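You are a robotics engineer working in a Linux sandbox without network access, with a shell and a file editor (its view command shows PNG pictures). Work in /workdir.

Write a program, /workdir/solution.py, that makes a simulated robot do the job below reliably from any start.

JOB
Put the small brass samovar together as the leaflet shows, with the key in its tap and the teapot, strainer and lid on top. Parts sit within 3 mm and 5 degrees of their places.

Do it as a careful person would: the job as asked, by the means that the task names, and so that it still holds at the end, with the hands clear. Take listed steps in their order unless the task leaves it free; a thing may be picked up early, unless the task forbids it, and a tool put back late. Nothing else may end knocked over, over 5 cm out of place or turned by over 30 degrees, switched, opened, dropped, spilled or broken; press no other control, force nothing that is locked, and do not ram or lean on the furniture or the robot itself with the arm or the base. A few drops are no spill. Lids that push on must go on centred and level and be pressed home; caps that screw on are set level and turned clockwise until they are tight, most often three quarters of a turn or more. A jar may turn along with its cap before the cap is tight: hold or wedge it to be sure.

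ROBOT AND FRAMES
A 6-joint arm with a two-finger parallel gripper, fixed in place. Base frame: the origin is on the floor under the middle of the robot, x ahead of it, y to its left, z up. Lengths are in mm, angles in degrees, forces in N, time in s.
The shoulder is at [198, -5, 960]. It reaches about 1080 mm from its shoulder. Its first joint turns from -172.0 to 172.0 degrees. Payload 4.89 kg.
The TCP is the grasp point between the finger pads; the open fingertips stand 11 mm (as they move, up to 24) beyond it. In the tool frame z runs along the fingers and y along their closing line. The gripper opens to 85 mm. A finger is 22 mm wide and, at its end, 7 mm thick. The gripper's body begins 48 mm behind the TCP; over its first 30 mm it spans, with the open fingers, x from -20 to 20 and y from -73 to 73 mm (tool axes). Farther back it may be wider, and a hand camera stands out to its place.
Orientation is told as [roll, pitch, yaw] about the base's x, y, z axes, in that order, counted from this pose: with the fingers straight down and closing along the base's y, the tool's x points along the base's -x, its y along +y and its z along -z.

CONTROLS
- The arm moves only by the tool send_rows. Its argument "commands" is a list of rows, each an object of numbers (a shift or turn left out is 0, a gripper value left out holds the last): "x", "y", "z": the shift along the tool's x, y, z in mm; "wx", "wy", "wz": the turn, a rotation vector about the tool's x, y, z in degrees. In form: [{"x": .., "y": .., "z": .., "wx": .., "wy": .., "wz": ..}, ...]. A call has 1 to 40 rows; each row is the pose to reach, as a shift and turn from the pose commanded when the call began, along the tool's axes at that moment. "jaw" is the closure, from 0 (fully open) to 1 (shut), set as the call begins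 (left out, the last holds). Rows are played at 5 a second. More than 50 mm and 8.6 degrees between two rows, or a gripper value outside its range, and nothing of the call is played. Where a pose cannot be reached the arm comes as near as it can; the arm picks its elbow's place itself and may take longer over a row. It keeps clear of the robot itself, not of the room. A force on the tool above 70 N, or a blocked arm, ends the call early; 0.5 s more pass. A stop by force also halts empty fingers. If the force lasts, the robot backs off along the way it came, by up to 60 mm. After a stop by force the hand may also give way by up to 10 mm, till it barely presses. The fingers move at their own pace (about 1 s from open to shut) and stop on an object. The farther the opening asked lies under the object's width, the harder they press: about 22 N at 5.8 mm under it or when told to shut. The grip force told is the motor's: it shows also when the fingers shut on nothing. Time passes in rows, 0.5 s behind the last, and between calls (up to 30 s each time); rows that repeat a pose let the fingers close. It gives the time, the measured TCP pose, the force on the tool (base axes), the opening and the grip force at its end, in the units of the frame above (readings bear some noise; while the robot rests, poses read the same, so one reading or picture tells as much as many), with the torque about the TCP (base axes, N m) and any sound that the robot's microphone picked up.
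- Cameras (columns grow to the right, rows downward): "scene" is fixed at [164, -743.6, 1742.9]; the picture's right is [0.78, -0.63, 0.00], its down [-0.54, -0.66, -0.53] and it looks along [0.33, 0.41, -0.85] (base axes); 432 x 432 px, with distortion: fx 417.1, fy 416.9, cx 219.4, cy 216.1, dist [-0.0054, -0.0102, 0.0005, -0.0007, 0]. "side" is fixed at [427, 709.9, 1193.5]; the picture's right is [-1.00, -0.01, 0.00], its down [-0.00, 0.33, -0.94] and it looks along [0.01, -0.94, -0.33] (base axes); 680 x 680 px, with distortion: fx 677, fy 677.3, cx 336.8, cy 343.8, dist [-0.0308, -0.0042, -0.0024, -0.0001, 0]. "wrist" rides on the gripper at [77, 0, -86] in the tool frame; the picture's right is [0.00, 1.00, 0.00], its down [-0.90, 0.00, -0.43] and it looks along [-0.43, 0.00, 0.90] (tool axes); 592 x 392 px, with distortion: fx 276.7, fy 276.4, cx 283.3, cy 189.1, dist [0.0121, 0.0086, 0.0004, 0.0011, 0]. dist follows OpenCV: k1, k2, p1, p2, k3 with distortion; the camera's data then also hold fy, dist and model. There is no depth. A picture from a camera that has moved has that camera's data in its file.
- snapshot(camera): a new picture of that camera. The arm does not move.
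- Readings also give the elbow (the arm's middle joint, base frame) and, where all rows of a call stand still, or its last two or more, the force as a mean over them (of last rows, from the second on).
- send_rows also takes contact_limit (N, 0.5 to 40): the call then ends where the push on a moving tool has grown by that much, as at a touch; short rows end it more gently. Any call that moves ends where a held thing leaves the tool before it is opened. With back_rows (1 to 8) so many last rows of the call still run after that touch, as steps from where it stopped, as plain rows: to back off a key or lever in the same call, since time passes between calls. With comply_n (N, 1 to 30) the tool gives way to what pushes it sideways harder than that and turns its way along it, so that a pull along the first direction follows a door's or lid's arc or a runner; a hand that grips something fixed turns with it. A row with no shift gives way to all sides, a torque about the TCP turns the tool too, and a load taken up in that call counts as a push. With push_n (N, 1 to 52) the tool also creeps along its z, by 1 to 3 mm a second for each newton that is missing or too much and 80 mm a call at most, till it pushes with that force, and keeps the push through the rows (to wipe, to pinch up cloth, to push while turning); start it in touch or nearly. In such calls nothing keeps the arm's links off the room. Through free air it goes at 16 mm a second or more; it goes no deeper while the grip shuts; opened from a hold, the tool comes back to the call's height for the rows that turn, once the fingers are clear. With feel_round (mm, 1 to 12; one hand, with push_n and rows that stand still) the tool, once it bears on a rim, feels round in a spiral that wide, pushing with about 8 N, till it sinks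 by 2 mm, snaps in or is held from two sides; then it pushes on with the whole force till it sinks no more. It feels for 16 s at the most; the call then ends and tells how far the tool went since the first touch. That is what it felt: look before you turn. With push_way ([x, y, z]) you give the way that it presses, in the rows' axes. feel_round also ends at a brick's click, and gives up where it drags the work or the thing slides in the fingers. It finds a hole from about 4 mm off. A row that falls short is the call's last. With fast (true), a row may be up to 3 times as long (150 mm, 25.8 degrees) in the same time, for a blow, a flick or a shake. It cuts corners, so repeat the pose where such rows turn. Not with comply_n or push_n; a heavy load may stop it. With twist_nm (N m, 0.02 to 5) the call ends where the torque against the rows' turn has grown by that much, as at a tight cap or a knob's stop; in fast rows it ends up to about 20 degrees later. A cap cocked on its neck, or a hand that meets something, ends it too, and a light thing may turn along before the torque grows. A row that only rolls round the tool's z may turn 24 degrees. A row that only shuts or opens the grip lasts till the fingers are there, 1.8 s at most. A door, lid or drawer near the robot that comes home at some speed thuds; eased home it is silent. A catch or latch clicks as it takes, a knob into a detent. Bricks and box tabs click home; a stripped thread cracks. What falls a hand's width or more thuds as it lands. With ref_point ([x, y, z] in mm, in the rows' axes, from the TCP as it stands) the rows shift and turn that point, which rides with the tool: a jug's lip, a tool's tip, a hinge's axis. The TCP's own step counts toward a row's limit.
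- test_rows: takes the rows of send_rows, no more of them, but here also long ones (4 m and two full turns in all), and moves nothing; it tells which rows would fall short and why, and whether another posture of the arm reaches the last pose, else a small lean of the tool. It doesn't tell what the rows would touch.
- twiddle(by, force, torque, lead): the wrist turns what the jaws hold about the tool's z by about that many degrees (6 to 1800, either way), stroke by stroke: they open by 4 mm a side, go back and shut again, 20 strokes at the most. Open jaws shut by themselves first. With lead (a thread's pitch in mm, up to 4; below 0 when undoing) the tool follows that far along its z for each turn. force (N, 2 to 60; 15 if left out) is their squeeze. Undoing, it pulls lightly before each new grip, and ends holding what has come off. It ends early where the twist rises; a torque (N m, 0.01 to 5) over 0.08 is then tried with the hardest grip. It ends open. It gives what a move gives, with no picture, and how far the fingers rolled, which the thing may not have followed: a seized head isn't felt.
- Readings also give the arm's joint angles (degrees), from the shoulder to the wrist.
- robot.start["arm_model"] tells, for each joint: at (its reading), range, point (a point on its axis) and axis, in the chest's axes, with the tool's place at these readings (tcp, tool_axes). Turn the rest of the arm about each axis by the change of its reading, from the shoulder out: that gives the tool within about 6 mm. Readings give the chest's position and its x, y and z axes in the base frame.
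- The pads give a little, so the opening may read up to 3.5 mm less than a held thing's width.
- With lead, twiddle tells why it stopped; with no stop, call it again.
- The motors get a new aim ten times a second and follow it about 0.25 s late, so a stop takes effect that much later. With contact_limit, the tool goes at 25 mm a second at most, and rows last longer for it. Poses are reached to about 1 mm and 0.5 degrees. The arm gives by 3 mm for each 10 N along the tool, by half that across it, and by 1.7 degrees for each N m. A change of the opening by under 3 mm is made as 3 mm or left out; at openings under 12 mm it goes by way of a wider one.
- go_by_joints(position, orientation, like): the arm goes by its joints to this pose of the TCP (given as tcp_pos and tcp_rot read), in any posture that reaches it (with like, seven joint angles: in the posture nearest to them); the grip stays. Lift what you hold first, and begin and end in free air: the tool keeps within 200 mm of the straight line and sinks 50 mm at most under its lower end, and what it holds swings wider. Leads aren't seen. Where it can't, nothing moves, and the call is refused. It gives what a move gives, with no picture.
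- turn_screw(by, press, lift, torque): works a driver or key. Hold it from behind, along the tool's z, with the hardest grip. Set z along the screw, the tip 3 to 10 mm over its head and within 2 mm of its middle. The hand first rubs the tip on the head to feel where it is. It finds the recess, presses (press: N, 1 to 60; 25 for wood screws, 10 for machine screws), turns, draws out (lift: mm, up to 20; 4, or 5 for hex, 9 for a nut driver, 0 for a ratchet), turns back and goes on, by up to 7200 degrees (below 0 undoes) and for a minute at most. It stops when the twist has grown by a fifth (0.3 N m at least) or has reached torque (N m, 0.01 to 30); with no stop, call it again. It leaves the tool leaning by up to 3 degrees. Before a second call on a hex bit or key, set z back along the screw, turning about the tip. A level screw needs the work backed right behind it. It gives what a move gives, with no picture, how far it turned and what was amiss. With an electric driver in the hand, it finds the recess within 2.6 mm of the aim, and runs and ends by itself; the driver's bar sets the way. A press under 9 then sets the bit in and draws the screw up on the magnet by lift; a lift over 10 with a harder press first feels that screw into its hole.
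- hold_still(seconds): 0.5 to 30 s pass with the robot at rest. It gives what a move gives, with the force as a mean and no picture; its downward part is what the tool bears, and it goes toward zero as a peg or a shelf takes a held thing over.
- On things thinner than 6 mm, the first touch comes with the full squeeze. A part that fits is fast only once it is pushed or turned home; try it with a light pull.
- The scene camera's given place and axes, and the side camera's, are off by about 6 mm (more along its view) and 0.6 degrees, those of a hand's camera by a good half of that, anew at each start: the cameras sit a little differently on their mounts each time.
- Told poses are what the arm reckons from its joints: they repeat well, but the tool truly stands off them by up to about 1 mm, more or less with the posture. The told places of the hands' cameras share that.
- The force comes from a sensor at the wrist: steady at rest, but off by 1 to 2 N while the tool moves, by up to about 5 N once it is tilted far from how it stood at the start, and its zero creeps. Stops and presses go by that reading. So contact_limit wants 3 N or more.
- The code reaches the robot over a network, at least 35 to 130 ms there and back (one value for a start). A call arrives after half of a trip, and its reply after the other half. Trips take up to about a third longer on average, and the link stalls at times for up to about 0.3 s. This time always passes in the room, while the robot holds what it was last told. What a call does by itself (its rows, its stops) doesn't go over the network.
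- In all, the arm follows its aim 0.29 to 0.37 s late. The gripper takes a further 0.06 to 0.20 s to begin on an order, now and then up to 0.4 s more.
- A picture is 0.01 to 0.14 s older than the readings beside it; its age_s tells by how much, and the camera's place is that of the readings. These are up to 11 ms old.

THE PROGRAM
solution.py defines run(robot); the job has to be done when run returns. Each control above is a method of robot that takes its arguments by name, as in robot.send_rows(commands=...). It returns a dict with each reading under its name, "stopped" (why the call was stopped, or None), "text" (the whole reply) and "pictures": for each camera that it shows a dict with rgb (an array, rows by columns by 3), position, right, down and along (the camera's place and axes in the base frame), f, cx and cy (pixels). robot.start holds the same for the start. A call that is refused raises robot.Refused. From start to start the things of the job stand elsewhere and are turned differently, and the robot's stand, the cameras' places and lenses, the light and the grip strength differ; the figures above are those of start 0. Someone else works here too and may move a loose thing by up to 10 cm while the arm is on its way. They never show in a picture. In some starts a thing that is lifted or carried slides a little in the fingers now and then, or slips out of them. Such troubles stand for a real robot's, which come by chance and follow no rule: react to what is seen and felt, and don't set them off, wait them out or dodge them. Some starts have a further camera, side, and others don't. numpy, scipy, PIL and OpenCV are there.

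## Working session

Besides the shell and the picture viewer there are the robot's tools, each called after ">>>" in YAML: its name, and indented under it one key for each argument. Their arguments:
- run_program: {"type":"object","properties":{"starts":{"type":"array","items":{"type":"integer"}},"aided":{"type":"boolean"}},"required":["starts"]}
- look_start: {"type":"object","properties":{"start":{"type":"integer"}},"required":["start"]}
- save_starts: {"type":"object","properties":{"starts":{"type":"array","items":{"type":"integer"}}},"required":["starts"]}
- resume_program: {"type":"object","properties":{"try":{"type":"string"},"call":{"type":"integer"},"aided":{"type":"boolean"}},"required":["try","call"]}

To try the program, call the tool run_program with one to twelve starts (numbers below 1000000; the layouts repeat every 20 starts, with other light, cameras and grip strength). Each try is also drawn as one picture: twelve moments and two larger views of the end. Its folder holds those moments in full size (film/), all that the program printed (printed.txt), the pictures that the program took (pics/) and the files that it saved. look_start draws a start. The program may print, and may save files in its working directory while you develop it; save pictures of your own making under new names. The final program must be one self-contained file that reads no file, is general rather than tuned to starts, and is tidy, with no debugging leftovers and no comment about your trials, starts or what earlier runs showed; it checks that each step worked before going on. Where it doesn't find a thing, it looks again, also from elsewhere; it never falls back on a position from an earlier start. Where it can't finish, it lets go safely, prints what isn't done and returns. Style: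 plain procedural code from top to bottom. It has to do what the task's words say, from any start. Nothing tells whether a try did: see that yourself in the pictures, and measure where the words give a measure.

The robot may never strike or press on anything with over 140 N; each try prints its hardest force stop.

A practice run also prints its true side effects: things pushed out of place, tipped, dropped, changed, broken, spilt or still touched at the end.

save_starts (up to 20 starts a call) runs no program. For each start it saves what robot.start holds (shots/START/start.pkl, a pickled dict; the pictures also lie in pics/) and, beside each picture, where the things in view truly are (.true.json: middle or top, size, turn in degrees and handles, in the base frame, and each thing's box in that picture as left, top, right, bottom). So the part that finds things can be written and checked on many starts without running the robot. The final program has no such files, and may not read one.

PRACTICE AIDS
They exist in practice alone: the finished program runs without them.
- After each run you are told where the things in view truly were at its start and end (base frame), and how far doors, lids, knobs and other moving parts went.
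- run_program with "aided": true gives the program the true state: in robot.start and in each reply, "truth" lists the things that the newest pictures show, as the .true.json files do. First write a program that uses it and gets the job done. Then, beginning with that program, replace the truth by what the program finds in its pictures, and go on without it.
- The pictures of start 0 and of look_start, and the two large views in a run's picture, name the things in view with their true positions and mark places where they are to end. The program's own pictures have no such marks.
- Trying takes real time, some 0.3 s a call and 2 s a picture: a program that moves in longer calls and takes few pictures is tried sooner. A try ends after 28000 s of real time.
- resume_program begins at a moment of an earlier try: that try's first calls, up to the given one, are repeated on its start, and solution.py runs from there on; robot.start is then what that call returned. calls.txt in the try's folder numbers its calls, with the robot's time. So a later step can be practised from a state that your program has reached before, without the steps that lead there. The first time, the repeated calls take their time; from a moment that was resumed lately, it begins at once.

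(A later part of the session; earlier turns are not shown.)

```bash
cd /workdir && cat src/d_motion.py
```

```text
# ---------------------------------------------------------------- moving the arm

CARRY_HEIGHT = 34  # of a carried part's bottom over the table
TRAVEL_HEIGHT = 107  # of the empty hand's TCP


class GiveUp(Exception):
    """A step that cannot be carried out."""


def note(s, reply):
    """Keeps a reply's readings. Tool poses are reckoned in the frame of the camera's told places."""
    rot = Rotation.from_euler("xyz", reply["tcp_rot"], degrees=True).as_matrix() @ np.diag([-1.0, 1, -1])
    s.update(reply=reply, tool=frame(rot, reply["tcp_pos"] + s["offset"]), opening=max(0.0, reply["grip_width"]))
    return reply


def snapshot(s):
    view = make_view(s["robot"].snapshot(camera="wrist")["pictures"]["wrist"], TOLD_MOUNT, s["opening"])
    s["offset"] = s["offset"] + 0.6 * (view["tool"] - s["tool"])[:3, 3]
    s.update(tool=view["tool"], view=view)
    return view


def tool_pose(s, position, way, roll):
    """The tool pose with the fingers along way and the wrist rolled to the given reading."""
    zero = arm_posture(frame(np.c_[way, way, way], position), s["shoulder"])[2]
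    x = turn(way, roll)[:3, :3] @ zero
    return frame(np.c_[x, np.cross(way, x), way], position)


def reachable(s, tool):
    span, roll = arm_posture(tool, s["shoulder"])[:2]
    return 230 < span < 806 and abs(roll) < 166 and tool[2, 2] < -0.3


def between(s, start, end, share):
    """A pose on the straight line between two; the wrist rolls the way that stays within its range."""
    first, last = (arm_posture(pose, s["shoulder"])[1] for pose in (start, end))
    mix = start + share * (end - start)
    return tool_pose(s, mix[:3, 3], unit(mix[:3, 2]), first + share * (last - first))


def leg(s, start, end, pace=40, spin=8):
    """Poses along a straight line, at most pace mm and spin degrees apart."""
    rough = [between(s, start, end, share) for share in np.linspace(0, 1, 5)]
    rate = 4.2 * max(np.degrees(np.linalg.norm(pose_error(a, b)[3:])) for a, b in zip(rough, rough[1:]))
    count = int(max(np.linalg.norm((end - start)[:3, 3]) / pace, rate / spin)) + 1
    return [between(s, start, end, (k + 1) / count) for k in range(count)]


def move(s, *goals, pace=45, spin=8, opening=None, rest=0, **options):
    """Goes through the goals in straight lines. Returns why it stopped early, or None."""
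    poses = []
    for start, end in zip((s["tool"], *goals), goals):
        poses += leg(s, start, end, pace, spin)
        if np.linalg.norm((end - start)[:3, 3]) > 15 or angle(start[:3, 0], end[:3, 0]) > 5:
            poses.append(end)
    poses += [goals[-1]] * rest
    if opening is not None:
        options["jaw"] = float(np.clip(1 - opening / 85, 0, 1))
    while poses:
        steps = [pose_error(pose, s["tool"]) for pose in poses[:40]]
        count = next((k for k, step in enumerate(steps) if k and np.linalg.norm(step[3:]) > 2.9), len(steps))
        rows = [dict(zip(("x", "y", "z", "wx", "wy", "wz"), map(float, np.r_[step[:3], np.degrees(step[3:])])))
                for step in steps[:count]]
        reply = note(s, s["robot"].send_rows(commands=rows, **options))
        if reply["stopped"]:
            return reply["stopped"]
        if np.linalg.norm((poses[count - 1] - s["tool"])[:3, 3]) > 12:
            return "fell short"
        poses = poses[count:]
        if poses:
            poses = leg(s, s["tool"], poses[0], pace, spin)[:-1] + poses
    return None


def move_exactly(s, goal):
    for _ in range(3):
        stopped = move(s, goal, pace=20, spin=5, rest=2)
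        if stopped or np.linalg.norm(pose_error(s["tool"], goal) * [1, 1, 1, 60, 60, 60]) < 0.4:
            return stopped
    return None


def set_jaws(s, opening):
    note(s, s["robot"].send_rows(commands=[{}, {}], jaw=float(np.clip(1 - opening / 85, 0, 1))))


def obstacles(s, skip=()):
    """All that is known to stand on the table, as a tree of points."""
    clouds = [apply(pose, SHAPES[name]["cloud"]) for name, pose in s["poses"].items() if name not in skip]
    return cKDTree(np.vstack(clouds + [np.zeros((1, 3))]))


def box_gap(points, boxes):
    """The least distance of points from boxes; negative inside."""
    if not len(points):
        return np.inf
    excess = np.maximum(boxes[None, :, 0] - points[:, None], points[:, None] - boxes[None, :, 1])
    return (np.linalg.norm(np.maximum(excess, 0), axis=2) + np.minimum(excess.max(2), 0)).min()


def lowest(tool, boxes):
    return tool[2, 3] + np.minimum(boxes[:, 0] * tool[2, :3], boxes[:, 1] * tool[2, :3]).sum(1).min()


def clearance(s, tree, tool, opening, load=None):
    """The gap, up to 40 mm, that hand, arm and load (points in the tool frame) leave to the things around."""
    boxes = hand_boxes(opening)
    near = apply(inverse(tool), tree.data[tree.query_ball_point(apply(tool, (0, 0, -65)), 180)].reshape(-1, 3))
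    near = near[(np.abs(near - [30, 0, -62]) < [112, 116, 128]).all(1)]
    gaps = [40, box_gap(near, boxes), lowest(tool, boxes[boxes[:, 1, 2] < 0]) - s["table"] - BOARD]
    for a, b, radius in arm_posture(tool, s["shoulder"])[3]:
        nearest = tree.query(np.linspace(a, b, 10), distance_upper_bound=radius + 50)[0].min()
        gaps.append(min(nearest, min(a[2], b[2]) - s["table"] - BOARD) - radius - 6)
    if load is not None:
        points = apply(tool, load)
        gaps += [tree.query(points, distance_upper_bound=40)[0].min() - 1, points[:, 2].min() - s["table"] - BOARD]
    return min(gaps)


def held_points(s):
    if s["held"]:
        cloud = SHAPES[s["held"][0]]["cloud"]
        return apply(s["held"][1], cloud[::1 + len(cloud) // 500])
    return None


def hub(s, tool):
    """Over which spot the held part's middle is, or else the TCP, with the tool in a pose."""
    return (middle(s["held"][0], tool @ s["held"][1]) if s["held"] else tool[:3, 3])[:2]


def within_reach(s, tool):
    """The pose, drawn in toward the shoulder as far as the arm needs."""
    inward = unit((s["shoulder"] - tool[:3, 3]) * [1, 1, 0])
    for _ in range(40):
        if arm_posture(tool, s["shoulder"])[0] > 800:
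            tool = shift(8 * inward) @ tool
    return tool


def route(s, tree, goal, opening, corners=()):
    """Way points to the goal, past the corners, at the lowest level that is clear. Empty if there is none."""
    load, start = held_points(s), s["tool"]
    ends = [(pose[:3, 3], clearance(s, tree, pose, opening, load) - 2) for pose in (start, goal)]
    shortest = min(225, *(arm_posture(pose, s["shoulder"])[0] - 5 for pose in (start, goal)))
    low, high = sorted((start[2, 3], goal[2, 3]))
    least = TRAVEL_HEIGHT if load is None else CARRY_HEIGHT + max(-(load @ pose[2, :3]).min() for pose in (start, goal))
    plain = np.linalg.norm(pose_error(goal, start) * [1, 1, 1, 200, 200, 0]) < 130
    least = low if plain else max(low, s["table"] + least)
    levels = np.r_[least:high:35, max(least, high) + np.r_[0:100:20, 100:440:40]]
    track = np.vstack([hub(s, start), *corners, hub(s, goal)])
    shares = np.cumsum(np.linalg.norm(np.diff(track, axis=0), axis=1) + 1)
    turning = [between(s, start, goal, share) for share in shares[:-1] / shares[-1]]

    def passes(pose, margin):
        needed = min(margin, *(gap + 0.1 * max(0, np.linalg.norm(pose[:3, 3] - end) - 90) for end, gap in ends))
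        return (shortest < arm_posture(pose, s["shoulder"])[0] < 810
                and clearance(s, tree, pose, opening, load) >= needed)

    for margin in (22, 12, 5) if load is None else (16, 9, 4):
        for level in levels:
            first, last = ([frame(pose[:3, :3], (*pose[:2, 3], level))] * bool(level > pose[2, 3] + 5)
                           for pose in (start, goal))
            inner = [shift(*corner - hub(s, pose), level - pose[2, 3]) @ pose for pose, corner in zip(turning, corners)]
            goals = [within_reach(s, pose) for pose in first + inner + last] + [goal]
            if all(passes(pose, margin) for a, b in zip([start] + goals, goals) for pose in leg(s, a, b, 22, 12)):
                return goals
    return []


def travel(s, goal, opening):
    """Takes the empty hand to the goal on a clear way."""
    goals = route(s, obstacles(s), goal, max(s["opening"], opening))
    stopped = move(s, *goals, opening=opening) if goals else "none is clear"
    if stopped:
        raise GiveUp(f"the arm did not get along its way ({stopped})")


def ways_across(s, tree, ends):
    """For each end, the cost and the corners of a way that keeps the load off other things and the table's edge."""
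    grid, things = plane_points(WORK_AREA, 0, 10)[..., :2], tree.data
    reach = np.percentile(np.hypot(*(apply(s["tool"], held_points(s))[:, :2] - hub(s, s["tool"])).T), 95)
    tall = np.vstack([things[things[:, 2] > s["table"] + 85, :2], (0, 0)])
    gap = np.minimum(cKDTree(things[:, :2]).query(grid)[0] - reach, cKDTree(tall).query(grid)[0] - 80)
    edge = np.array([[inside_cloth(s, cell) for cell in row] for row in grid])
    strain = np.abs(np.linalg.norm(grid - s["shoulder"][:2], axis=2) - 570)
    toll = 1 + sum(np.maximum(0, excess) ** 2 for excess in ((40 - gap) / 12, (100 - edge) / 22, (strain - 230) / 15))
    nodes = np.vstack([hub(s, s["tool"]), *ends, grid[::5, ::5][toll[::5, ::5] < 8]])
    steps = nodes[None] - nodes[:, None]
    lines = nodes[:, None, None] + np.linspace(0, 1, 40)[:, None] * steps[:, :, None]
    cells = np.clip(np.round((lines - WORK_AREA[0]) / 10).astype(int), 0, np.array(toll.shape) - 1)
    costs, before = dijkstra(toll[cells[..., 0], cells[..., 1]].mean(2) * np.linalg.norm(steps, axis=2) + 70,
                             indices=0, return_predecessors=True)
    ways = []
    for end in range(1, len(ends) + 1):
        corners, node = [], before[end]
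        while node > 0:
            corners, node = [nodes[node], *corners], before[node]
        ways.append((costs[end], corners))
    return ways


def climbs(s, tree, goal):
    """Ways to a high goal that begin low beside it, one from each side that has room."""
    load, ways = held_points(s), []
    rise = apply(goal, load)[:, 2].min() - s["table"] - CARRY_HEIGHT
    for outward in [apply(turn(UP, bearing), X) for bearing in range(0, 360, 30)] if rise > 25 else []:
        for radius in range(60, 241, 20):
            way = [shift(radius * outward - rise * UP) @ goal, shift(radius * outward) @ goal, goal]
            poses = [way[0], *leg(s, *way[:2], 25), *leg(s, *way[1:], 25)[:-2]]
            if all(reachable(s, pose) and clearance(s, tree, pose, s["opening"], load) > 22 for pose in poses):
                ways.append(way)
                break
    return ways


def carry(s, goal):
    """Carries the held part to the goal, low and around other things, and climbs only next to a high goal."""
    tree, load = obstacles(s), held_points(s)

    def exposure(poses):
        """How much harm a slip could do on a way: more from high up and near the table's edge."""
        harm = np.array([(max(apply(pose, load)[:, 2].min() - s["table"], 0) / CARRY_HEIGHT) ** 1.3
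                         * (1 + max(0, 170 - inside_cloth(s, hub(s, pose))) / 50) for pose in poses])
        return np.linalg.norm(np.diff([pose[:3, 3] for pose in poses], axis=0), axis=1) @ (harm[1:] + harm[:-1]) / 2

    tails = climbs(s, tree, goal) or [[goal]]
    choices = zip(ways_across(s, tree, [hub(s, tail[0]) for tail in tails]), tails)
    choices = sorted(choices, key=lambda choice: choice[0][0] + 0.25 * exposure(choice[1]))
    ways = [(route(s, tree, tail[0], s["opening"], corners), tail[1:])
            for (_, corners), tail in choices[:3] + [((0, []), [goal])]]
    ways = [first + rest for first, rest in ways if first]
    if not ways:
        raise GiveUp(f"there is no clear way for the {s['held'][0]}")
    risks = [exposure([s["tool"], *way]) for way in ways]
    move(s, *next(way for way, risk in zip(ways, risks) if risk <= 1.4 * min(risks)), pace=32)


def lift_clear(s, height):
    """Lifts the held part a little, and draws it aside if there is no room above it."""
    tree, load = obstacles(s), held_points(s)

    def gap(offset):
        tool = shift(offset) @ s["tool"]
        return min(tree.query(apply(tool, load))[0].min(), clearance(s, tree, tool, s["opening"]))

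    way = [height * UP]
    if min(gap((height + more) * UP) for more in (0, 30, 60)) < 6:
        sides = [apply(turn(UP, bearing), X) for bearing in range(0, 360, 30)]
        side = max(sides, key=lambda side: sum(gap(12 * UP + far * side) / far for far in (10, 25, 45, 70)))
        way = [12 * UP, 12 * UP + 70 * side, height * UP + 70 * side]
    move(s, *[shift(offset) @ s["tool"] for offset in way], pace=8)


def aimed(s, target, distance, roll, lean):
    """The tool pose, leaning outward, that has the target in the middle of the picture."""
    outward = unit((target - s["shoulder"]) * [1, 1, 0])
    way = np.sin(np.radians(lean)) * outward - np.cos(np.radians(lean)) * UP
    tool = shift(target)
    for _ in range(3):
        tool = tool_pose(s, tool[:3, 3], way, roll)
        tool[:3, 3] += target - apply(tool @ s["mount"], (0, 0, distance))
    return tool


def viewpoint(s, target, distance, rolls, lean=0, suits=lambda tool: True):
    """A clear, reachable pose to look at a target from, as near as may be to the first roll and the lean."""
    tree = obstacles(s)
    choices = [(more / 3 + 1.2 * abs(other - lean) + 5 * k, distance + more, roll, other) for k, roll in enumerate(rolls)
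               for more in (0, 30, 70, 130, 200) for other in {lean, 0, 12, 24, 36, 46}]
    for _, *choice in sorted(choices):
        tool = aimed(s, target, *choice)
        if reachable(s, tool) and clearance(s, tree, tool, 85) > 16 and suits(tool):
            return tool
    raise GiveUp("no place to look from")


def look_from(s, tool):
    travel(s, tool, 85)
    return snapshot(s)
```

```bash
cd /workdir && cat src/f_plan.py
```

```text
# ---------------------------------------------------------------- choosing grips and places

# Where a part can be held, best first: width, the point between the pads, how far the fingertips may
# pass that point, and the closing directions. Deep holds keep a part that slides a little.
ALL_ROUND, CROSSWISE = range(0, 180, 15), (90, 75, 105)
HOLDS = {
    "grate": [(56, (0, 0, 24), 15, ALL_ROUND), (56, (0, 0, 2), 15, ALL_ROUND)],
    "boiler": [(35, (0, 0, 129), 20, ALL_ROUND), (57, (0, 0, 2), 15, ALL_ROUND)],
    "key": [(30, (0, 0, 32.5), 18, (0,)), (5, (0, 0, 37), 12, (90,))],
    "boiler lid": [(14, (42, 0, 30), 10, CROSSWISE), (14, (-42, 0, 30), 10, CROSSWISE)],
    "crown": [(59, (0, 0, 34.5), 20, ALL_ROUND), (47, (0, 0, 2), 15, ALL_ROUND)],
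    "teapot": [(79, (0, 0, 31), 18, CROSSWISE), (49, (0, 0, 4), 9, (0, 15, 165)), (48, (0, 0, 60), 9, ALL_ROUND)],
    "strainer": [(49, (0, 0, 35), 12, ALL_ROUND), (40, (0, 0, 10), 15, ALL_ROUND)],
    "teapot lid": [(14, (0, 0, 26), 9, ALL_ROUND), (50, (0, 0, 8), 12, ALL_ROUND)],
}
LYING = {"grate": (Y, 90), "boiler": (X, 90), "key": (X, 100), "boiler lid": (Y, 90), "crown": (Y, 76),
         "teapot": (X, 70), "strainer": (Y, 81), "teapot lid": (Y, 131)}  # the turn that lays a part on its side


def grip_frame(hold, closing, lean, slant, aside, depth):
    """The tool's pose in the part's frame. It leans about the closing line, and slants across it."""
    return (shift(hold[1]) @ turn(UP, closing - 90) @ turn(X, slant) @ turn(Y, 180 + lean)
            @ shift(aside, 0, depth - tip_reach(hold[0])))


def approach(name, grip, width):
    """How far the hand stands back from a grip for its fingertips to clear the part."""
    points = apply(inverse(grip), SHAPES[name]["cloud"])
    return tip_reach(width) - points[np.abs(points[:, 0]) < 30, 2].min() + 18


def clear_of_part(name, grip, width):
    """Whether the hand gets into a grip without touching the part."""
    shape = SHAPES[name]
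    points = apply(inverse(grip), np.vstack([shape["skin"][:, :3], shape["circles"][:, :3]]))
    points = points[points[:, 2] < 30]
    return all(box_gap(points + back * UP, hand_boxes(min(width + more, 85))) > 0.8
               for back, more in ((1, 4.5), (0, 14), (20, 8), (40, 8)))


def stand_off(name, grip, width):
    """How far a held part stays over its seat: the fingertips stop the strainer on the teapot's rim."""
    return np.clip(34.5 - apply(grip, tip_reach(width) * UP)[2], 0, 16) if name == "strainer" else 0


def room(s, tree, tools, opening):
    """The least gap that the hand has in any of the poses; none where one is out of reach."""
    if not all(reachable(s, tool) for tool in tools):
        return -np.inf
    return min(clearance(s, tree, tool, opening) for tool in tools)


def tightness(gap):
    return np.inf if gap < 1.5 else 4 * max(0, 9 - gap) + 0.3 * max(0, 25 - gap)


def awkwardness(s, tool):
    return 0.03 * abs(arm_posture(tool, s["shoulder"])[1]) + 25 * abs(tool[2, 1]) + 0.5 * angle(tool[:3, 2], -UP)


def best_place(s, tree, name, places, grip, width):
    """Of the poses for a part, the one that suits a hand with this grip best, as (cost, pose)."""
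    best = np.inf, None
    for place in places:
        tool = shift(stand_off(name, grip, width) * UP) @ place @ grip
        if tool[2, 2] < -0.35 and lowest(place @ grip, hand_boxes(width)) > s["table"] + 1:
            cost = awkwardness(s, tool)
            if cost < best[0]:
                way = [tool, shift((SEATS[name][2] + 30) * UP) @ tool, tool @ shift(-approach(name, grip, width) * UP)]
                cost += tightness(room(s, tree, way, min(width + 9, 85)))
            best = min(best, (cost, place), key=lambda choice: choice[0])
    return best


def grip_choices(s, name):
    """All grips that come from above, cheapest first, as (cost, the part's pose, arguments of grip_frame)."""
    choices, floor, upright = [], bottom(name, s["poses"][name]), s["poses"][name][2, 2] > 0.8
    for rank, hold in enumerate(HOLDS[name]):
        boxes, depths = hand_boxes(hold[0]), hold[2] - np.array([0, 1, 2.5, 5, 8, 10, 12, 15])
        for k, closing in enumerate(np.r_[hold[3], np.add(hold[3], 180)]):
            pose = s["poses"][name]
            if name not in PERIOD:
                pose, closing = pose @ turn(UP, closing), 90
            for lean, slant, aside in product(range(-180, 180, 5), (0, -9, 9) if name == "key" else (0,),
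                                              (0,) if upright else (0, -6, 6)):
                tool = pose @ grip_frame(hold, closing, lean, slant, aside, 0)
                if tool[2, 2] < -0.35 and abs(tool[2, 1]) < 0.45:
                    hidden = apply(inverse(tool), middle(name, pose))[0] < -30
                    cost = (awkwardness(s, tool) + 0.4 * abs(lean) + abs(slant) + abs(aside) + 15 * hidden
                            + 40 * rank * (name != "boiler lid") + 2 * (k % len(hold[3])) * (len(hold[3]) == 3))
                    deepest = np.floor(2 * (lowest(tool, boxes) - floor - 1) / -tool[2, 2]) / 2
                    choices += [(cost + 4 * (hold[2] - depth) + 5 * max(0, 7 - depth), pose,
                                 (hold, closing, lean, slant, aside, depth))
                                for depth in np.unique(np.minimum(depths, deepest)) if depth >= 2]
    return sorted(choices, key=lambda choice: choice[0])


def plan_grip(s, name, places):
    """The best grip that suits both the part where it is and one of the places for it, or None."""
    tree, placings, best = obstacles(s, [name]), {}, dict(cost=np.inf)
    for cost, pose, choice in grip_choices(s, name):
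        if cost >= best["cost"]:
            break
        grip, width = grip_frame(*choice), choice[0][0]
        cost += 30 * (lowest(pose @ grip, hand_boxes(width)) < s["table"] + BOARD + 1)
        cost += sum(80 for failed in s["failed grips"] if np.linalg.norm((pose @ grip - failed)[:3, 3]) < 5
                    and angle((pose @ grip)[:3, 2], failed[:3, 2]) < 12)
        if cost + placings.get(choice, 0) >= best["cost"] or room(s, tree, [pose @ grip], width + 4) < 1.5:
            continue
        if choice not in placings:
            clear = clear_of_part(name, grip, width)
            placings[choice] = best_place(s, tree, name, places, grip, width)[0] if clear else np.inf
        cost += placings[choice]
        if cost < best["cost"]:
            way = [pose @ grip @ shift(-back * UP) for back in np.linspace(0, approach(name, grip, width), 3)]
            extra, opening = min((tightness(room(s, tree, way, opening)) + width + 14 - opening, opening)
                                 for opening in (min(width + 14, 85), min(width + 8, 85)))
            if cost + extra < best["cost"]:
                best = dict(cost=cost + extra, pose=pose, grip=grip, hold=choice[0], depth=choice[-1], opening=opening)
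    return best if best["cost"] < np.inf else None


def choose_tap_heading(s):
    """Points the tap where the key can be put in and the boiler is least in the way."""
    tree, seat = obstacles(s, ["boiler", "grate"]), seat_of(s, "boiler")[:3, 3]
    loose = [pose[:2, 3] for name, pose in s["poses"].items() if name in SEATS and name not in ("grate", "boiler")]
    toward_robot = heading(s["shoulder"] - seat)

    def cost(tap):
        boiler = shift(seat) @ turn(UP, tap + 90)
        cloud = apply(boiler, SHAPES["boiler"]["cloud"])
        hand = boiler @ shift(SEATS["key"][1]) @ turn(UP, -90) @ turn(X, 180) @ shift(0, 0, -37)
        crowding = sum(max(0, 85 - np.linalg.norm(cloud[:, :2] - spot, axis=1).min()) for spot in loose)
        return (tightness(tree.query(cloud)[0].min() - 3) + tightness(room(s, tree, spun(hand, (-14, 14)), 50))
                + crowding + 0.05 * abs(wrap(tap - toward_robot)))

    s["tap heading"] = min(range(0, 360, 10), key=cost)


def seat_choices(s, name):
    seat = seat_of(s, name)
    if name == "boiler":
        return [shift(seat[:3, 3]) @ turn(UP, s["tap heading"] + 90)]
    return spun(seat, range(0, 360, PERIOD.get(name, 20)))


def table_choices(s, name, near, turns):
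    """Poses for a part, turned from upright as given, at a few free spots on the bare cloth."""
    radius = max(SHAPES[name]["radius"], SHAPES[name]["height"] / 2)
    cells = s["bare cloth"][s["bare cloth"][:, 2] > min(radius, 45) + 5, :2]
    gaps = cKDTree(obstacles(s, [name]).data[:, :2]).query(cells)[0] - radius
    costs = (np.linalg.norm(cells - near[:2], axis=1) + 5 * np.maximum(0, 70 - gaps)
             + 5 * np.array([max(0, 110 - inside_cloth(s, cell)) for cell in cells]))
    spots = []
    for cell in cells[gaps > 15][np.argsort(costs[gaps > 15])]:
        if len(spots) < 3 and all(np.linalg.norm(cell - spot) > 90 for spot in spots):
            spots.append(cell)
    return [laid_down(s, name, turn(UP, yaw) @ turned, spot)
            for spot in spots for turned in turns for yaw in range(0, 360, 30)]


def lying_turns(name):
    axis, tilt = LYING[name]
    return [turn(axis, tilt), turn(axis, -tilt)]


def plan_move(s, name):
    """A grip and the places that it leads to: the seat, else the table, there upright, on its side or as it is."""
    pose = s["poses"][name]
    stages = [None, [np.eye(4)]] if pose[2, 2] > 0.8 else [[np.eye(4)], lying_turns(name), [pose]]
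    for turns in stages:
        places = seat_choices(s, name) if turns is None else table_choices(s, name, pose[:3, 3], turns)
        plan = plan_grip(s, name, places)
        if plan:
            return dict(plan, places=places, direct=turns is None)
    raise GiveUp(f"the hand has no room to take the {name}")
```

```bash
cd /workdir && cat src/g_task.py
```

```text
# ---------------------------------------------------------------- the job

def holds(s):
    return max(2.5, s["hold"][0] - 6) <= s["opening"] < s["hold"][0] + 3


def forget_held(s):
    """Notes that the held part has left the hand, and guesses where it came down."""
    name, pose = s["held"][0], s["tool"] @ s["held"][1]
    upright = turn(UP, heading(pose[:3, 0]))
    if over_seat(s, name, pose):
        s["poses"][name] = shift(seat_of(s, name)[:3, 3]) @ upright
    else:
        s["poses"][name] = laid_down(s, name, upright, middle(name, pose))
    s["held"] = None
    s["fallen"].add(name)
    if np.linalg.norm((pose - s["poses"]["foot"])[:2, 3]) < 200:
        s["seated"].discard("key")  # it may have been hit


def check_in_hand(s):
    """Looks how the held part sits in the fingers, and returns the picture."""
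    name, held = s["held"]
    if not holds(s):
        set_jaws(s, 0)
        if s["opening"] < 2.5:
            forget_held(s)
        raise GiveUp(f"the {name} slipped from its hold")
    view, about = snapshot(s), frame(held[:3, :3].T, s["hold"][1])
    slack = (0.5, 0.15, 2, 1 if name == "key" else 0.3, 2, 1.5)

    def fit(slides, swings):
        poses = [shift(-slide * UP) @ s["tool"] @ held @ about @ swung @ inverse(about)
                 for slide in slides for swung in swings]
        return best_fit([view], s["mount"], name, poses, slack, about=about)

    pose, matches = fit([0], [np.eye(4)])
    small = [turn(Y, swung) for swung in (range(-15, 16, 3) if name == "boiler lid" else (-6, 0, 6))]
    small += [turn(X, -9), turn(X, 9)] if name == "key" else []
    for slides, swings in (((-3, 0, 3, 6, 10), small), ((0, 6, 14), [turn(Y, swung) for swung in range(-90, 91, 6)])):
        moved, better = fit(slides, swings)
        if better[0] > matches[0] + 0.04:
            pose, matches = moved, better
        if matched(name, matches + 0.05 * (swings is small)):
            s["held"] = name, inverse(s["tool"]) @ pose
            break
    return view


def pick(s, name, views, plan):
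    """Takes a part whose pose was just measured, and lifts it."""
    grip, opening, width = plan["grip"], plan["opening"], plan["hold"][0]
    back = shift(-approach(name, grip, width) * UP)
    travel(s, plan["pose"] @ grip @ back, opening)
    pose, matches = best_fit(views + [snapshot(s)], s["mount"], name, [plan["pose"]], (1, 1), others=others(s, name))
    if not matched(name, matches + [0, 0, 0.08]):
        raise GiveUp(f"the {name} is no longer where it was")
    s["poses"][name], s["hold"] = pose, plan["hold"]
    move_exactly(s, pose @ grip @ back)
    touched = move(s, pose @ grip, pace=5, rest=1, contact_limit=5)
    growth = tip_reach(width) - tip_reach(opening)
    blocked = touched and apply(inverse(s["tool"]) @ pose, grip[:3, 3])[2] + growth > plan["depth"]
    if touched and not blocked:  # the fingertips have met a board, and they reach farther as they close
        move(s, s["tool"] @ shift(-(growth + 1) * UP))
    if not blocked:
        set_jaws(s, 0)
    if blocked or not holds(s):
        s["failed grips"].append(pose @ grip)
        set_jaws(s, opening)
        move(s, s["tool"] @ back, pace=10)
        raise GiveUp(f"the fingers did not get hold of the {name}")
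    centred = inverse(s["tool"]) @ pose
    centred[1, 3] = inverse(grip)[1, 3]
    s["held"] = name, centred
    del s["poses"][name]
    lift_clear(s, 25 + SEATS[name][2] * (over_seat(s, name, pose) or name == "key" and pose[2, 3] > s["table"] + 5))
    check_in_hand(s)


def lower(s, tool, depth):
    """Lowers the held part to its place, feeling for a rim on the way. Returns how far it stays short."""
    free = np.array(s["reply"]["wrist_force"])
    move(s, shift((depth + 3) * UP) @ tool, pace=4, contact_limit=4)
    for height in (depth - 1.5, max(depth - 5, 3), 0):
        for _ in range(3):
            pace = 1 if s["tool"][2, 3] - tool[2, 3] < height + 8 else 2
            stopped = move(s, shift(height * UP) @ tool, pace=pace, rest=3, contact_limit=3)
            push = np.array(s["reply"]["wrist_force"]) - free
            if push[2] > 1.5 or not stopped:
                break
        if push[2] > 1.5 or np.linalg.norm(push) > 4:
            break
    return s["tool"][2, 3] - tool[2, 3]


def release(s):
    (name, held), width = s["held"], s["hold"][0]
    set_jaws(s, s["opening"] + 9)
    s["poses"][name], s["held"] = s["tool"] @ held, None
    move(s, s["tool"] @ shift(-approach(name, inverse(held), width) * UP), pace=8)


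def put_down(s, places):
    """Sets the held part down on the table, in the one of the poses that suits best."""
    name, grip = s["held"][0], inverse(s["held"][1])
    place = best_place(s, obstacles(s), name, places, grip, s["hold"][0])[1]
    if place is None:
        raise GiveUp(f"there is no place to set the {name} down")
    carry(s, shift(35 * UP) @ place @ grip)
    if holds(s):
        check_in_hand(s)
    lower(s, place @ inverse(s["held"][1]), 6)
    release(s)
    if place[2, 2] > 0.99 and name != "key":
        s["fallen"].discard(name)
    else:
        s["fallen"].add(name)


def let_go(s):
    """Frees the hand safely: a part that is still held goes down on a free spot, turned as little as may be."""
    if s["held"]:
        name, pose = s["held"][0], s["tool"] @ s["held"][1]
        nearest = np.eye(4) if pose[2, 2] > 0.7 else pose
        try:
            put_down(s, table_choices(s, name, pose[:3, 3], [nearest]))
        except GiveUp:
            if s["held"]:
                drop = bottom(name, s["tool"] @ s["held"][1]) - s["table"]
                move(s, shift(-drop * UP) @ s["tool"], pace=4, contact_limit=3)
                release(s)
        s["fallen"].add(name)


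def overlook(s, tree, below, above):
    """A pose near the one above the seat, from which the part below shows well past the held part."""
    (name, held), load, choices = s["held"], held_points(s), []
    needed = min(12, clearance(s, tree, above, s["opening"], load) - 1)
    for radius, bearing in [(0, 0), *product((30, 55, 80), range(0, 360, 45))]:
        *way, tool = [shift(share * radius * apply(turn(UP, bearing), X)) @ above for share in (0.35, 0.7, 1)]
        if radius == 0 or reachable(s, tool) and all(clearance(s, tree, pose, s["opening"], load) > needed
                                                     for pose in (tool, *way)):
            view, blockers = dict(s["view"], tool=tool, opening=s["opening"]), others(s, below) + [(name, tool @ held)]
            shown = len(visible_edges(view, s["mount"], below, s["poses"][below], blockers)[0])
            choices.append((shown, 1.5 * radius + np.linalg.norm(hub(s, tool) - hub(s, s["tool"])), tool))
    enough = 0.55 * max(shown for shown, _, _ in choices)
    return min((choice for choice in choices if choice[0] >= enough), key=lambda choice: choice[1])[2]


def put_on(s):
    """Carries the held part to the samovar and sets it on its seat. Returns False if the samovar has moved."""
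    name, width = s["held"][0], s["hold"][0]
    (below, _, depth), tree = SEATS[name], obstacles(s)

    def seated_tool(miss):
        """The part is set toward the samovar's axis, as far as its play allows, so that errors don't add up."""
        grip = inverse(s["held"][1])
        seat = best_place(s, tree, name, seats, grip, width)[1]
        if seat is None:
            raise GiveUp(f"the hand has no room to set the {name} on")
        seats[:] = [seat]
        target = seat_of(s, name)[:3, 3]
        inward = (s["poses"]["foot"][:3, 3] - target) * [1, 1, 0] * (name != "key")
        target = target + miss + unit(inward) * min(np.linalg.norm(inward), 0.7) + (0.8 if name == "key" else 0.3) * UP
        return frame(seat[:3, :3], target) @ grip

    seats = seat_choices(s, name)
    for miss in (0 * X, 0 * X, 1.3 * X, -1.3 * X, 1.3 * Y, -1.3 * Y):
        carry(s, overlook(s, tree, below, shift((depth + 30) * UP) @ seated_tool(miss)))
        view = check_in_hand(s)
        if not remeasure(s, below, [view], others(s, below) + [(name, s["tool"] @ s["held"][1])]):
            return False
        move(s, *(shift((depth + z) * UP) @ seated_tool(miss) for z in (30, 8)), pace=15, spin=4)
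        check_in_hand(s)
        tool = seated_tool(miss)
        move_exactly(s, shift((depth + 8) * UP) @ tool)
        if lower(s, tool, depth) < 2.5 + stand_off(name, inverse(s["held"][1]), width) and holds(s):
            release(s)
            s["fallen"].discard(name)
            return True
        move(s, shift((depth + 30) * UP) @ tool, pace=6)
        check_in_hand(s)
    raise GiveUp(f"the {name} does not go into its seat")


def work_on(s, name):
    """Finds a part. Unless it sits in its place, takes it one step nearer to that."""
    views, below = locate(s, name), SEATS[name][0]
    if over_seat(s, name, s["poses"][name]):
        for part in {below, "boiler"} & (s["seated"] | {"foot"}):
            remeasure(s, part, views, others(s, part))
        if np.all(seat_error(s, name) < (2.5, 2, 3.5, 3.5)):
            s["seated"].add(name)
            s["fallen"].discard(name)
            return
    if name == "boiler":
        choose_tap_heading(s)
    plan = plan_move(s, name)
    pick(s, name, views, plan)
    if not plan["direct"]:
        put_down(s, plan["places"])
    elif not put_on(s):
        let_go(s)
        find_samovar(s)


def assemble(s):
    """Puts the parts on in the leaflet's order. A step that goes wrong is begun afresh, a few times."""
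    rounds = dict.fromkeys(SEATS, 0)
    while len(s["seated"]) < len(SEATS):
        name = next(part for part in SEATS if part not in s["seated"])
        rounds[name] += 1
        if rounds[name] > 10:
            raise GiveUp(f"the {name} could not be put on")
        try:
            work_on(s, name)
        except (GiveUp, s["robot"].Refused) as trouble:
            print(f"Trying again: {trouble}.")
            let_go(s)


def run(robot):
    start = robot.start
    s = dict(robot=robot, offset=np.zeros(3), mount=TOLD_MOUNT, table=740.0, held=None, poses={}, seated=set(),
             fallen=set(), shoulder=np.add(start["arm_model"]["point"][0], start["chest position"]))
    s["failed grips"] = []
    note(s, start)
    try:
        take_stock(s)
        assemble(s)
        print("The samovar is put together.")
    except (GiveUp, robot.Refused) as trouble:
        print(f"Stopped: {trouble}. Not put on: {', '.join(part for part in SEATS if part not in s['seated'])}.")
    move(s, within_reach(s, shift(80 * UP) @ s["tool"]))
```

```bash
cd /workdir && cat src/e_look.py; cat spy.py; cat drop.py; cat build.sh
```

```text
# ---------------------------------------------------------------- where the parts belong

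# In the leaflet's order: the part below, the seat on it, and how deep the part sinks in or over it.
SEATS = {
    "grate": ("foot", (0, 0, 36), 10),
    "boiler": ("grate", (0, 0, 26), 8),
    "key": ("boiler", (0, -80, 25), 16.5),
    "boiler lid": ("boiler", (0, 0, 98), 22),
    "crown": ("boiler lid", (0, 0, 27), 15),
    "teapot": ("crown", (0, 0, 27), 9),
    "strainer": ("teapot", (0, 0, 30), 34),
    "teapot lid": ("strainer", (0, 0, 29), 7),
}


def seat_of(s, name):
    """Where a part belongs: level, on the part below, and turned like the boiler."""
    below, place, _ = SEATS[name]
    yaw = heading(s["poses"]["boiler"][:3, 0]) if "boiler" in s["seated"] else 0
    return shift(apply(s["poses"][below], place)) @ turn(UP, yaw)


def over_seat(s, name, pose):
    if name not in SEATS:
        return False
    offset = (pose - seat_of(s, name))[:3, 3]
    return np.hypot(*offset[:2]) < 45 and offset[2] > -12


def seat_error(s, name):
    """How far a part is off its seat: mm sideways, mm in height, degrees of lean and of turn."""
    seat, pose, half_depth = seat_of(s, name), s["poses"][name], SEATS[name][2] / 2 * UP
    keyed = name in PERIOD and name != "boiler"
    yaw = wrap(heading(pose[:3, 0]) - heading(seat[:3, 0]), PERIOD[name]) if keyed else 0
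    offset = apply(pose, half_depth) - apply(seat, half_depth)
    return np.array([np.hypot(*offset[:2]), abs(offset[2]), angle(pose[:3, 2], UP), abs(yaw)])


# ---------------------------------------------------------------- looking

SURVEY = [(500, 250), (500, -40), (500, -330), (500, -620), (770, -620), (770, -330), (770, -40), (770, 250)]
ROLLS = np.arange(-150, 151, 25)


def survey(s, roll=0):
    """Pictures of the whole table, taken from above the height of the leaflet."""
    spots = SURVEY if s["tool"][1, 3] > -200 else [SURVEY[k] for k in (3, 2, 1, 0, 7, 6, 5, 4)]
    move(s, within_reach(s, shift(0, 0, max(0, s["table"] + 325 - s["tool"][2, 3])) @ s["tool"]))
    return [look_from(s, viewpoint(s, np.array([x, y, s["table"]]), 455, [roll])) for x, y in spots]


def wide_views(s, target):
    return [look_from(s, viewpoint(s, target, 400, rolls)) for rolls in ((-50, -25, -75), (50, 25, 75))]


def close_views(s, name, pose):
    """Two close pictures of a part, from different sides."""
    shape = SHAPES[name]
    target, distance = apply(pose, 0.75 * shape["height"] * UP), 135 + 0.75 * shape["radius"]
    roll, views = arm_posture(s["tool"], s["shoulder"])[1], []

    def shows(tool):
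        view = dict(s["view"], tool=tool, opening=85)
        counts = [len(visible_edges(view, s["mount"], name, pose, known)[0]) for known in (others(s, name), [])]
        return counts[0] > (0.3 if over_seat(s, name, pose) else 0.65) * counts[1]

    for apart in (0, 100):
        rolls = sorted(ROLLS, key=lambda r: abs(abs(r - roll) - apart) + 0.1 * abs(r))
        views.append(look_from(s, viewpoint(s, target, distance, rolls, suits=shows)))
        roll = arm_posture(s["tool"], s["shoulder"])[1]
    return [clues(s, view, []) for view in views]


def matched(name, matches):
    return matches.min() > (0.33 if name == "key" else 0.42)


def settle_on_seat(s, views, name, pose):
    """Like settle, for a part that is in its seat or lies askew on it."""
    seat = shift(seat_of(s, name)[:3, 3]) @ turn(UP, heading(pose[:3, 0]))
    fits = [refine(s, views, name, [seat, pose, shift(4 * UP) @ seat], (2, 3))]
    if name in s["fallen"] or not matched(name, fits[0][1] - 0.1):
        poses = [leaning for z in range(0, 30, 5) for lean, count in ((0, 1), (12, 8), (24, 12))
                 for leaning in leaned(shift(z * UP) @ seat, SHAPES[name]["height"] / 2, lean, count)]
        found = search(s, softened(views, seat[:3, 3], 1.1), name, poses, 20, 2)
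        fits.append(refine(s, views, name, [pose for _, pose in found[:5]], (5, 8)))
    for floor in seat[2, 3] - s["table"] + np.array([SEATS[name][2], -8]):
        if name in s["fallen"] and not any(matched(name, fit[1] - 0.1) for fit in fits):
            fits.append(refine(s, views, name, tumbled_poses(s, views, name, seat[:3, 3], 24, floor), (5, 8)))
    return max(fits, key=lambda fit: fit[1].sum())


def candidates(s, name):
    """Poses that a part may have: the last known, then what wider and wider looks show."""
    if name in s["poses"]:
        last = s["poses"][name]
        if name not in s["fallen"] or over_seat(s, name, last):
            yield last
        views = wide_views(s, np.r_[last[:2, 3], s["table"]])
        yield from [pose for score, pose in detect(s, views, name)[:2] if score > 0.06]
    for roll in (0, 60):
        yield from [pose for score, pose in detect(s, survey(s, roll), name)[:3] if score > 0.05]
        s["fallen"] |= {name} & set(SEATS)


def locate(s, name):
    """Finds a part, on the table or on its seat, and measures its pose from close by. Returns the pictures."""
    for pose in candidates(s, name):
        for _ in range(2):
            s["poses"][name] = pose
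            views = close_views(s, name, pose)
            if over_seat(s, name, pose):
                pose, matches = settle_on_seat(s, views, name, pose)
                found = matched(name, matches - 0.1 * (name in s["fallen"]))
            else:
                pose, matches = settle(s, views, name, pose, 14)
                found = matched(name, matches) and not collides(s, name, pose)
            if found:
                s["poses"][name] = pose
                return views
            if matches.max() < 0.42:
                break
    raise GiveUp(f"the {name} was not found")


def remeasure(s, name, views, known):
    """Corrects the pose of a part of the samovar a little. Returns False if it doesn't show where it was."""
    pose, matches, _ = fit_pose(views, s["mount"], name, s["poses"][name], (0.5, 0.5, 0.05, 0.05, 0.05, 0.3), known)
    if np.all(matches > 0.42):
        s["poses"][name] = pose
    return not np.all(matches < 0.3)


def find_samovar(s):
    """Finds the samovar again after it has shifted, by its highest part. Parts that are gone count as loose."""
    if not s["seated"]:
        locate(s, "foot")
        return
    name = [part for part in SEATS if part in s["seated"] and part != "key"][-1]
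    before = s["poses"][name]
    views = softened([clues(s, view, []) for view in wide_views(s, middle(name, before))], before[:3, 3], 2)
    move_samovar(s, search(s, views, name, [before], 110, 4)[0][1] @ inverse(before))
    views = close_views(s, name, s["poses"][name])
    pose, matches = refine(s, views, name, [s["poses"][name]], (4, 4, 1, 1, 1, 10))
    if matched(name, matches - 0.08):
        change = pose @ inverse(s["poses"][name])
        yaw = wrap(heading(change[:3, 0]), PERIOD[name]) if name in PERIOD else 0
        move_samovar(s, shift(*pose[:2, 3], 0) @ turn(UP, yaw) @ shift(*-s["poses"][name][:2, 3], 0))
        return
    move_samovar(s, before @ inverse(s["poses"][name]))
    for part in {name, "key"} if name == "boiler" else {name}:
        s["seated"].discard(part)
        s["fallen"].add(part)
        s["poses"].pop(part, None)
    find_samovar(s)


def move_samovar(s, change):
    for part in s["seated"] | {"foot"}:
        s["poses"][part] = change @ s["poses"][part]


def calibrate(s):
    """Finds how the camera truly sits on the hand, from pictures of the foot taken from all sides."""
    reaches = (18, 10, 7, 5, 4, 3, 2, 2, 1.5, 1.5)
    for pose in candidates(s, "foot"):
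        s["poses"]["foot"], views = pose, []
        for roll, lean in ((0, 0), (-115, 0), (115, 0), (0, 28), (0, -22)):
            tool = viewpoint(s, apply(pose, 30 * UP), 195, [roll, 0.8 * roll], lean)
            views.append(look_from(s, tool))
            if not fit_pose(views[-1:], s["mount"], "foot", pose, (15, 2), others(s, "foot"), reaches)[1][0] > 0.4:
                break
        else:
            pose, matches, mount = fit_pose(views, s["mount"], "foot", pose, (15, 15, 5, 0.3, 0.3, 0.3),
                                            others(s, "foot"), reaches, free_mount=True)
            if matched("foot", matches):
                s["poses"]["foot"] = pose
                s.update(mount=mount, table=pose[2, 3])
                return
    raise GiveUp("the foot was not found")


def take_stock(s):
    """Finds all things on the table, and calibrates the camera on the way."""
    views = survey(s)
    s["cloth"] = cloth_colour(s, views)
    s["bare cloth"] = bare_cloth(s, views)
    if len(s["bare cloth"]) < 500:
        raise GiveUp("the hand camera's pictures don't show the table")
    s["cloth outline"] = cv2.convexHull(np.float32(s["bare cloth"][:, :2]))
    score, pose = detect_leaflet(s, views)
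    if score > 0.06:
        s["poses"]["leaflet"] = pose
    for name in ("boiler", "foot"):
        s["poses"].update({name: pose for score, pose in detect(s, views, name)[:1] if score > 0.1})
    calibrate(s)
    foot = s["poses"].pop("foot")  # the survey shows the foot where it stood at that time
    for name in ("boiler", "foot", "boiler lid", "teapot", "crown", "grate", "strainer", "teapot lid", "holder", "key"):
        least = 0.05 if name == "key" else 0.17
        s["poses"].update({name: pose for score, pose in detect(s, views, name)[:1] if score > least})
    s["poses"]["foot"] = foot


# ================= development wrapper (not part of the final program)
import pickle, time, traceback
_TN={'samovar foot':'foot','fire grate':'grate','samovar boiler':'boiler','tap key':'key','teapot crown':'crown','small rose teapot':'teapot','tea strainer':'strainer','small rose teapot lid':'teapot lid','samovar leaflet':'leaflet'}
_D=dict(T={},pics=[],log=[],S=None,n=0,t=0,tag='')
class _Spy:
    def __init__(s,r): s.r=r; s.start=r.start; s.Refused=r.Refused; s.t=time.time(); s.eat(r.start)
    def eat(s,q):
        for t in q.get('truth',[]): _D['T'][_TN.get(t['name'],t['name'])]=t
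        _D['t']=q.get('time',_D['t'])
    def __getattr__(s,k):
        def f(**kw):
            _D['n']+=1
            if _D['n']>1500 or time.time()-s.t>4000: raise RuntimeError('guard')
            q=getattr(s.r,k)(**kw); s.eat(q)
            if k=='snapshot':
                S=_D['S']; p=dict(q['pictures']['wrist']); p['rgb']=cv2.imencode('.webp',p['rgb'],[cv2.IMWRITE_WEBP_QUALITY,101])[1] if 0 else p['rgb']
                _D['pics'].append(dict(p,T=dict(_D['T']),w=S['opening'],mount=S['mount'],poses=dict(S['poses']),held=S['held'],tag=_D['tag'],call=_D['n']))
            elif q.get('stopped') or 'sound' in q.get('text','') or 'thud' in q.get('text',''): _log("   STOP",str(q["stopped"])[:48],q.get('sound',''),q['wrist_force'])
            return q
        return f
def _log(*a): _D['log'].append(f"[{_D['n']} p{len(_D['pics'])-1} {_D['t']:.0f}s] "+' '.join(map(str,a)))
def _err(n,pose):
    t=_D['T'].get(n)
    if t is None: return ''
    off={'boiler':[0,-24.5],'teapot':[-2,0]}.get(n,[0,0]); c=apply(pose,[*off,t['size'][2]/2])
    return f"err{np.round(c-t['centre'],1)} tilt {angle(pose[:3,2],UP):.1f}/{t['tilt']} dyaw {wrap(heading(pose[:3,0])-t['yaw'],PERIOD.get(n,1e-9)):.1f}"
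def _wrap(name,after):
    f=globals()[name]
    def g(s,*a,**k):
        _D['S']=s; old=_D['tag']; _D['tag']=name+' '+str(a[0] if a and isinstance(a[0],str) else ''); pre=s['held']
        r=f(s,*a,**k); _D['tag']=old
        m=after(s,r,a,pre)
        if m is not None: _log(name,m)
        return r
    globals()[name]=g
_bf=best_fit
def best_fit(views,mount,name,*a,**k):
    r=_bf(views,mount,name,*a,**k); _D['m',name]=np.round(r[1],2); return r
def _deg(e): return np.round(e*[1,1,1,57.3,57.3,57.3],1)
_wrap('take_stock',lambda s,r,a,p:f"table {s['table']:.1f} mount {_deg(pose_error(s['mount'],TOLD_MOUNT))} missing {[n for n in SHAPES if n not in s['poses']]}")
_wrap('survey',lambda s,r,a,p:'')
for _n in('settle','settle_on_seat'):
    def _mk(f):
        def g(s,views,name,*a):
            r=f(s,views,name,*a); _D['m2',name]=np.round(r[1],2); return r
        return g
    globals()[_n]=_mk(globals()[_n])
_wrap('locate',lambda s,r,a,p:f"{a[0]} {_D['m2',a[0]]} "+(f"seat {np.round(seat_error(s,a[0]),1)} " if over_seat(s,a[0],s['poses'][a[0]]) else '')+_err(a[0],s['poses'][a[0]]))
_wrap('plan_move',lambda s,r,a,p:f"lean {angle(r['grip'][:3,2],-UP):.0f} pick {angle((r['pose']@r['grip'])[:3,2],-UP):.0f} direct {r['direct']} cost {r['cost']:.0f} w {r['hold'][0]} depth {tip_reach(r['hold'][0])-apply(inverse(r['grip']),r['hold'][1])[2]:.1f} open {r['opening']}")
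_wrap('check_in_hand',lambda s,r,a,p:f"w {s['opening']} {_D['m',p[0]]} change {_deg(pose_error(s['held'][1]@frame(p[1][:3,:3].T,s['hold'][1]),p[1]@frame(p[1][:3,:3].T,s['hold'][1])))} {_err(p[0],s['tool']@s['held'][1])}")
_fp=fit_pose
def fit_pose(views,mount,name,*a,**k):
    r=_fp(views,mount,name,*a,**k); _D['fp']=np.round(r[1],2); return r
_wrap('remeasure',lambda s,r,a,p:f"{'ok' if r else 'MOVED'} {a[0]} {_D['fp']} n {[len(visible_edges(v,s['mount'],a[0],s['poses'][a[0]],a[2])[0]) for v in a[1]]}")
_mv0=move
def move(s,*goals,**k):
    if k.get('pace')==32 and s['held'] and len(goals)>1: _log('way',s['held'][0],' '.join(f"({g[0,3]:.0f},{g[1,3]:.0f},{bottom(s['held'][0],g@s['held'][1])-s['table']:.0f})" for g in (s['tool'],*goals)))
    return _mv0(s,*goals,**k)
_DROP=None
#DROP#
if _DROP:
    _mv=move; _cr=carry
    def carry(s,goal):
        n=s['held'][0]; done=_D.setdefault('dropped',set()); rng=_D.setdefault('rng',np.random.default_rng(int(abs(s['poses']['foot'][0,3]*100))))
        if n in _DROP['parts'] and n not in done and _D['tag'].startswith('put_on'):
            done.add(n)
            if rng.random()<_DROP['p']: _D['dropat']=rng.uniform(*_DROP['range'])
        return _cr(s,goal)
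    def move(s,*goals,**k):
        f=_D.pop('dropat',None) if k.get('pace')==32 else None
        if f is None: return _mv(s,*goals,**k)
        poses=[q for a,b in zip((s['tool'],*goals),goals) for q in leg(s,a,b,32,8)]; i=int(np.clip(f*len(poses),1,len(poses)-1))
        _mv(s,*[g for g,c in zip(goals,np.cumsum([len(leg(s,a,b,32,8)) for a,b in zip((s['tool'],*goals),goals)])) if c<=i],poses[i-1],**k)
        q=s['tool']@s['held'][1]; _log('FORCED',s['held'][0],f"h {bottom(s['held'][0],q)-s['table']:.0f} r {np.linalg.norm((q-s['poses']['foot'])[:2,3]):.0f}")
        _mv(s,poses[min(i+1,len(poses)-1)],opening=min(85,s['opening']+16),pace=16); set_jaws(s,0)
        return 'the held thing left the tool'
_wrap('lower',lambda s,r,a,p:f"short {r-stand_off(p[0],inverse(p[1]),s['hold'][0]):.1f} force {np.round(np.subtract(s['reply']['wrist_force'],_D.get('f0',0)),1)}")
_wrap('move_exactly',lambda s,r,a,p:_D.update(f0=s['reply']['wrist_force']))
for _n in('put_down','find_samovar','forget_held'): _wrap(_n,lambda s,r,a,p:f"tool {np.round(s['tool'][:3,3])}")
for _n in('pick','put_on'): _wrap(_n,lambda s,r,a,p:None)
_pr=print
def print(*a): _pr(*a); _log('PRINT',*a)
_wo=work_on
def work_on(s,name):
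    import copy
    _D.setdefault('states',{})[_D['n']]=(_D['n'],copy.deepcopy({k:v for k,v in s.items() if k not in('robot','view','reply')})); _log('round',name)
    return _wo(s,name)
_RESUME=None
#RESUME#
if _RESUME:
    def take_stock(s):
        import base64
        n,S=pickle.loads(base64.b64decode(_RESUME)); _D['n']=n; S.pop('tool'); S.pop('opening'); s.update(S); note(s,s['robot'].start); _D['S']=s; snapshot(s)
_run=run
def run(robot):
    try: _run(_Spy(robot))
    except Exception: print(traceback.format_exc()[-900:]); _log(traceback.format_exc())
    finally:
        open('log.txt','w').write('\n'.join(_D['log'])+'\n')
        S={k:v for k,v in _D['S'].items() if k not in('robot','view','reply')}
        pickle.dump(_D.get('states',{}),open('states.pkl','wb'))
        pickle.dump((S,_D['pics']),open('pics.pkl','wb'))
# drop.py p lo hi parts... : dev build that drops parts on purpose
import sys,os
os.system('./build.sh dev'); parts=[a.replace('_',' ') for a in sys.argv[4:]] or ['grate','boiler','key','boiler lid','crown','teapot','strainer','teapot lid']
t=open('solution.py').read().replace('#DROP#','_DROP='+repr(dict(p=float(sys.argv[1]),range=(float(sys.argv[2]),float(sys.argv[3])),parts=parts))); open('solution.py','w').write(t)
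#!/bin/sh
# build.sh dev | final
cd /workdir; if [ "$1" = dev ]; then cat src/[a-y]_*.py spy.py > solution.py; else cat src/[a-y]_*.py > solution.py; fi; python3 -m py_compile solution.py && wc -l solution.py
```

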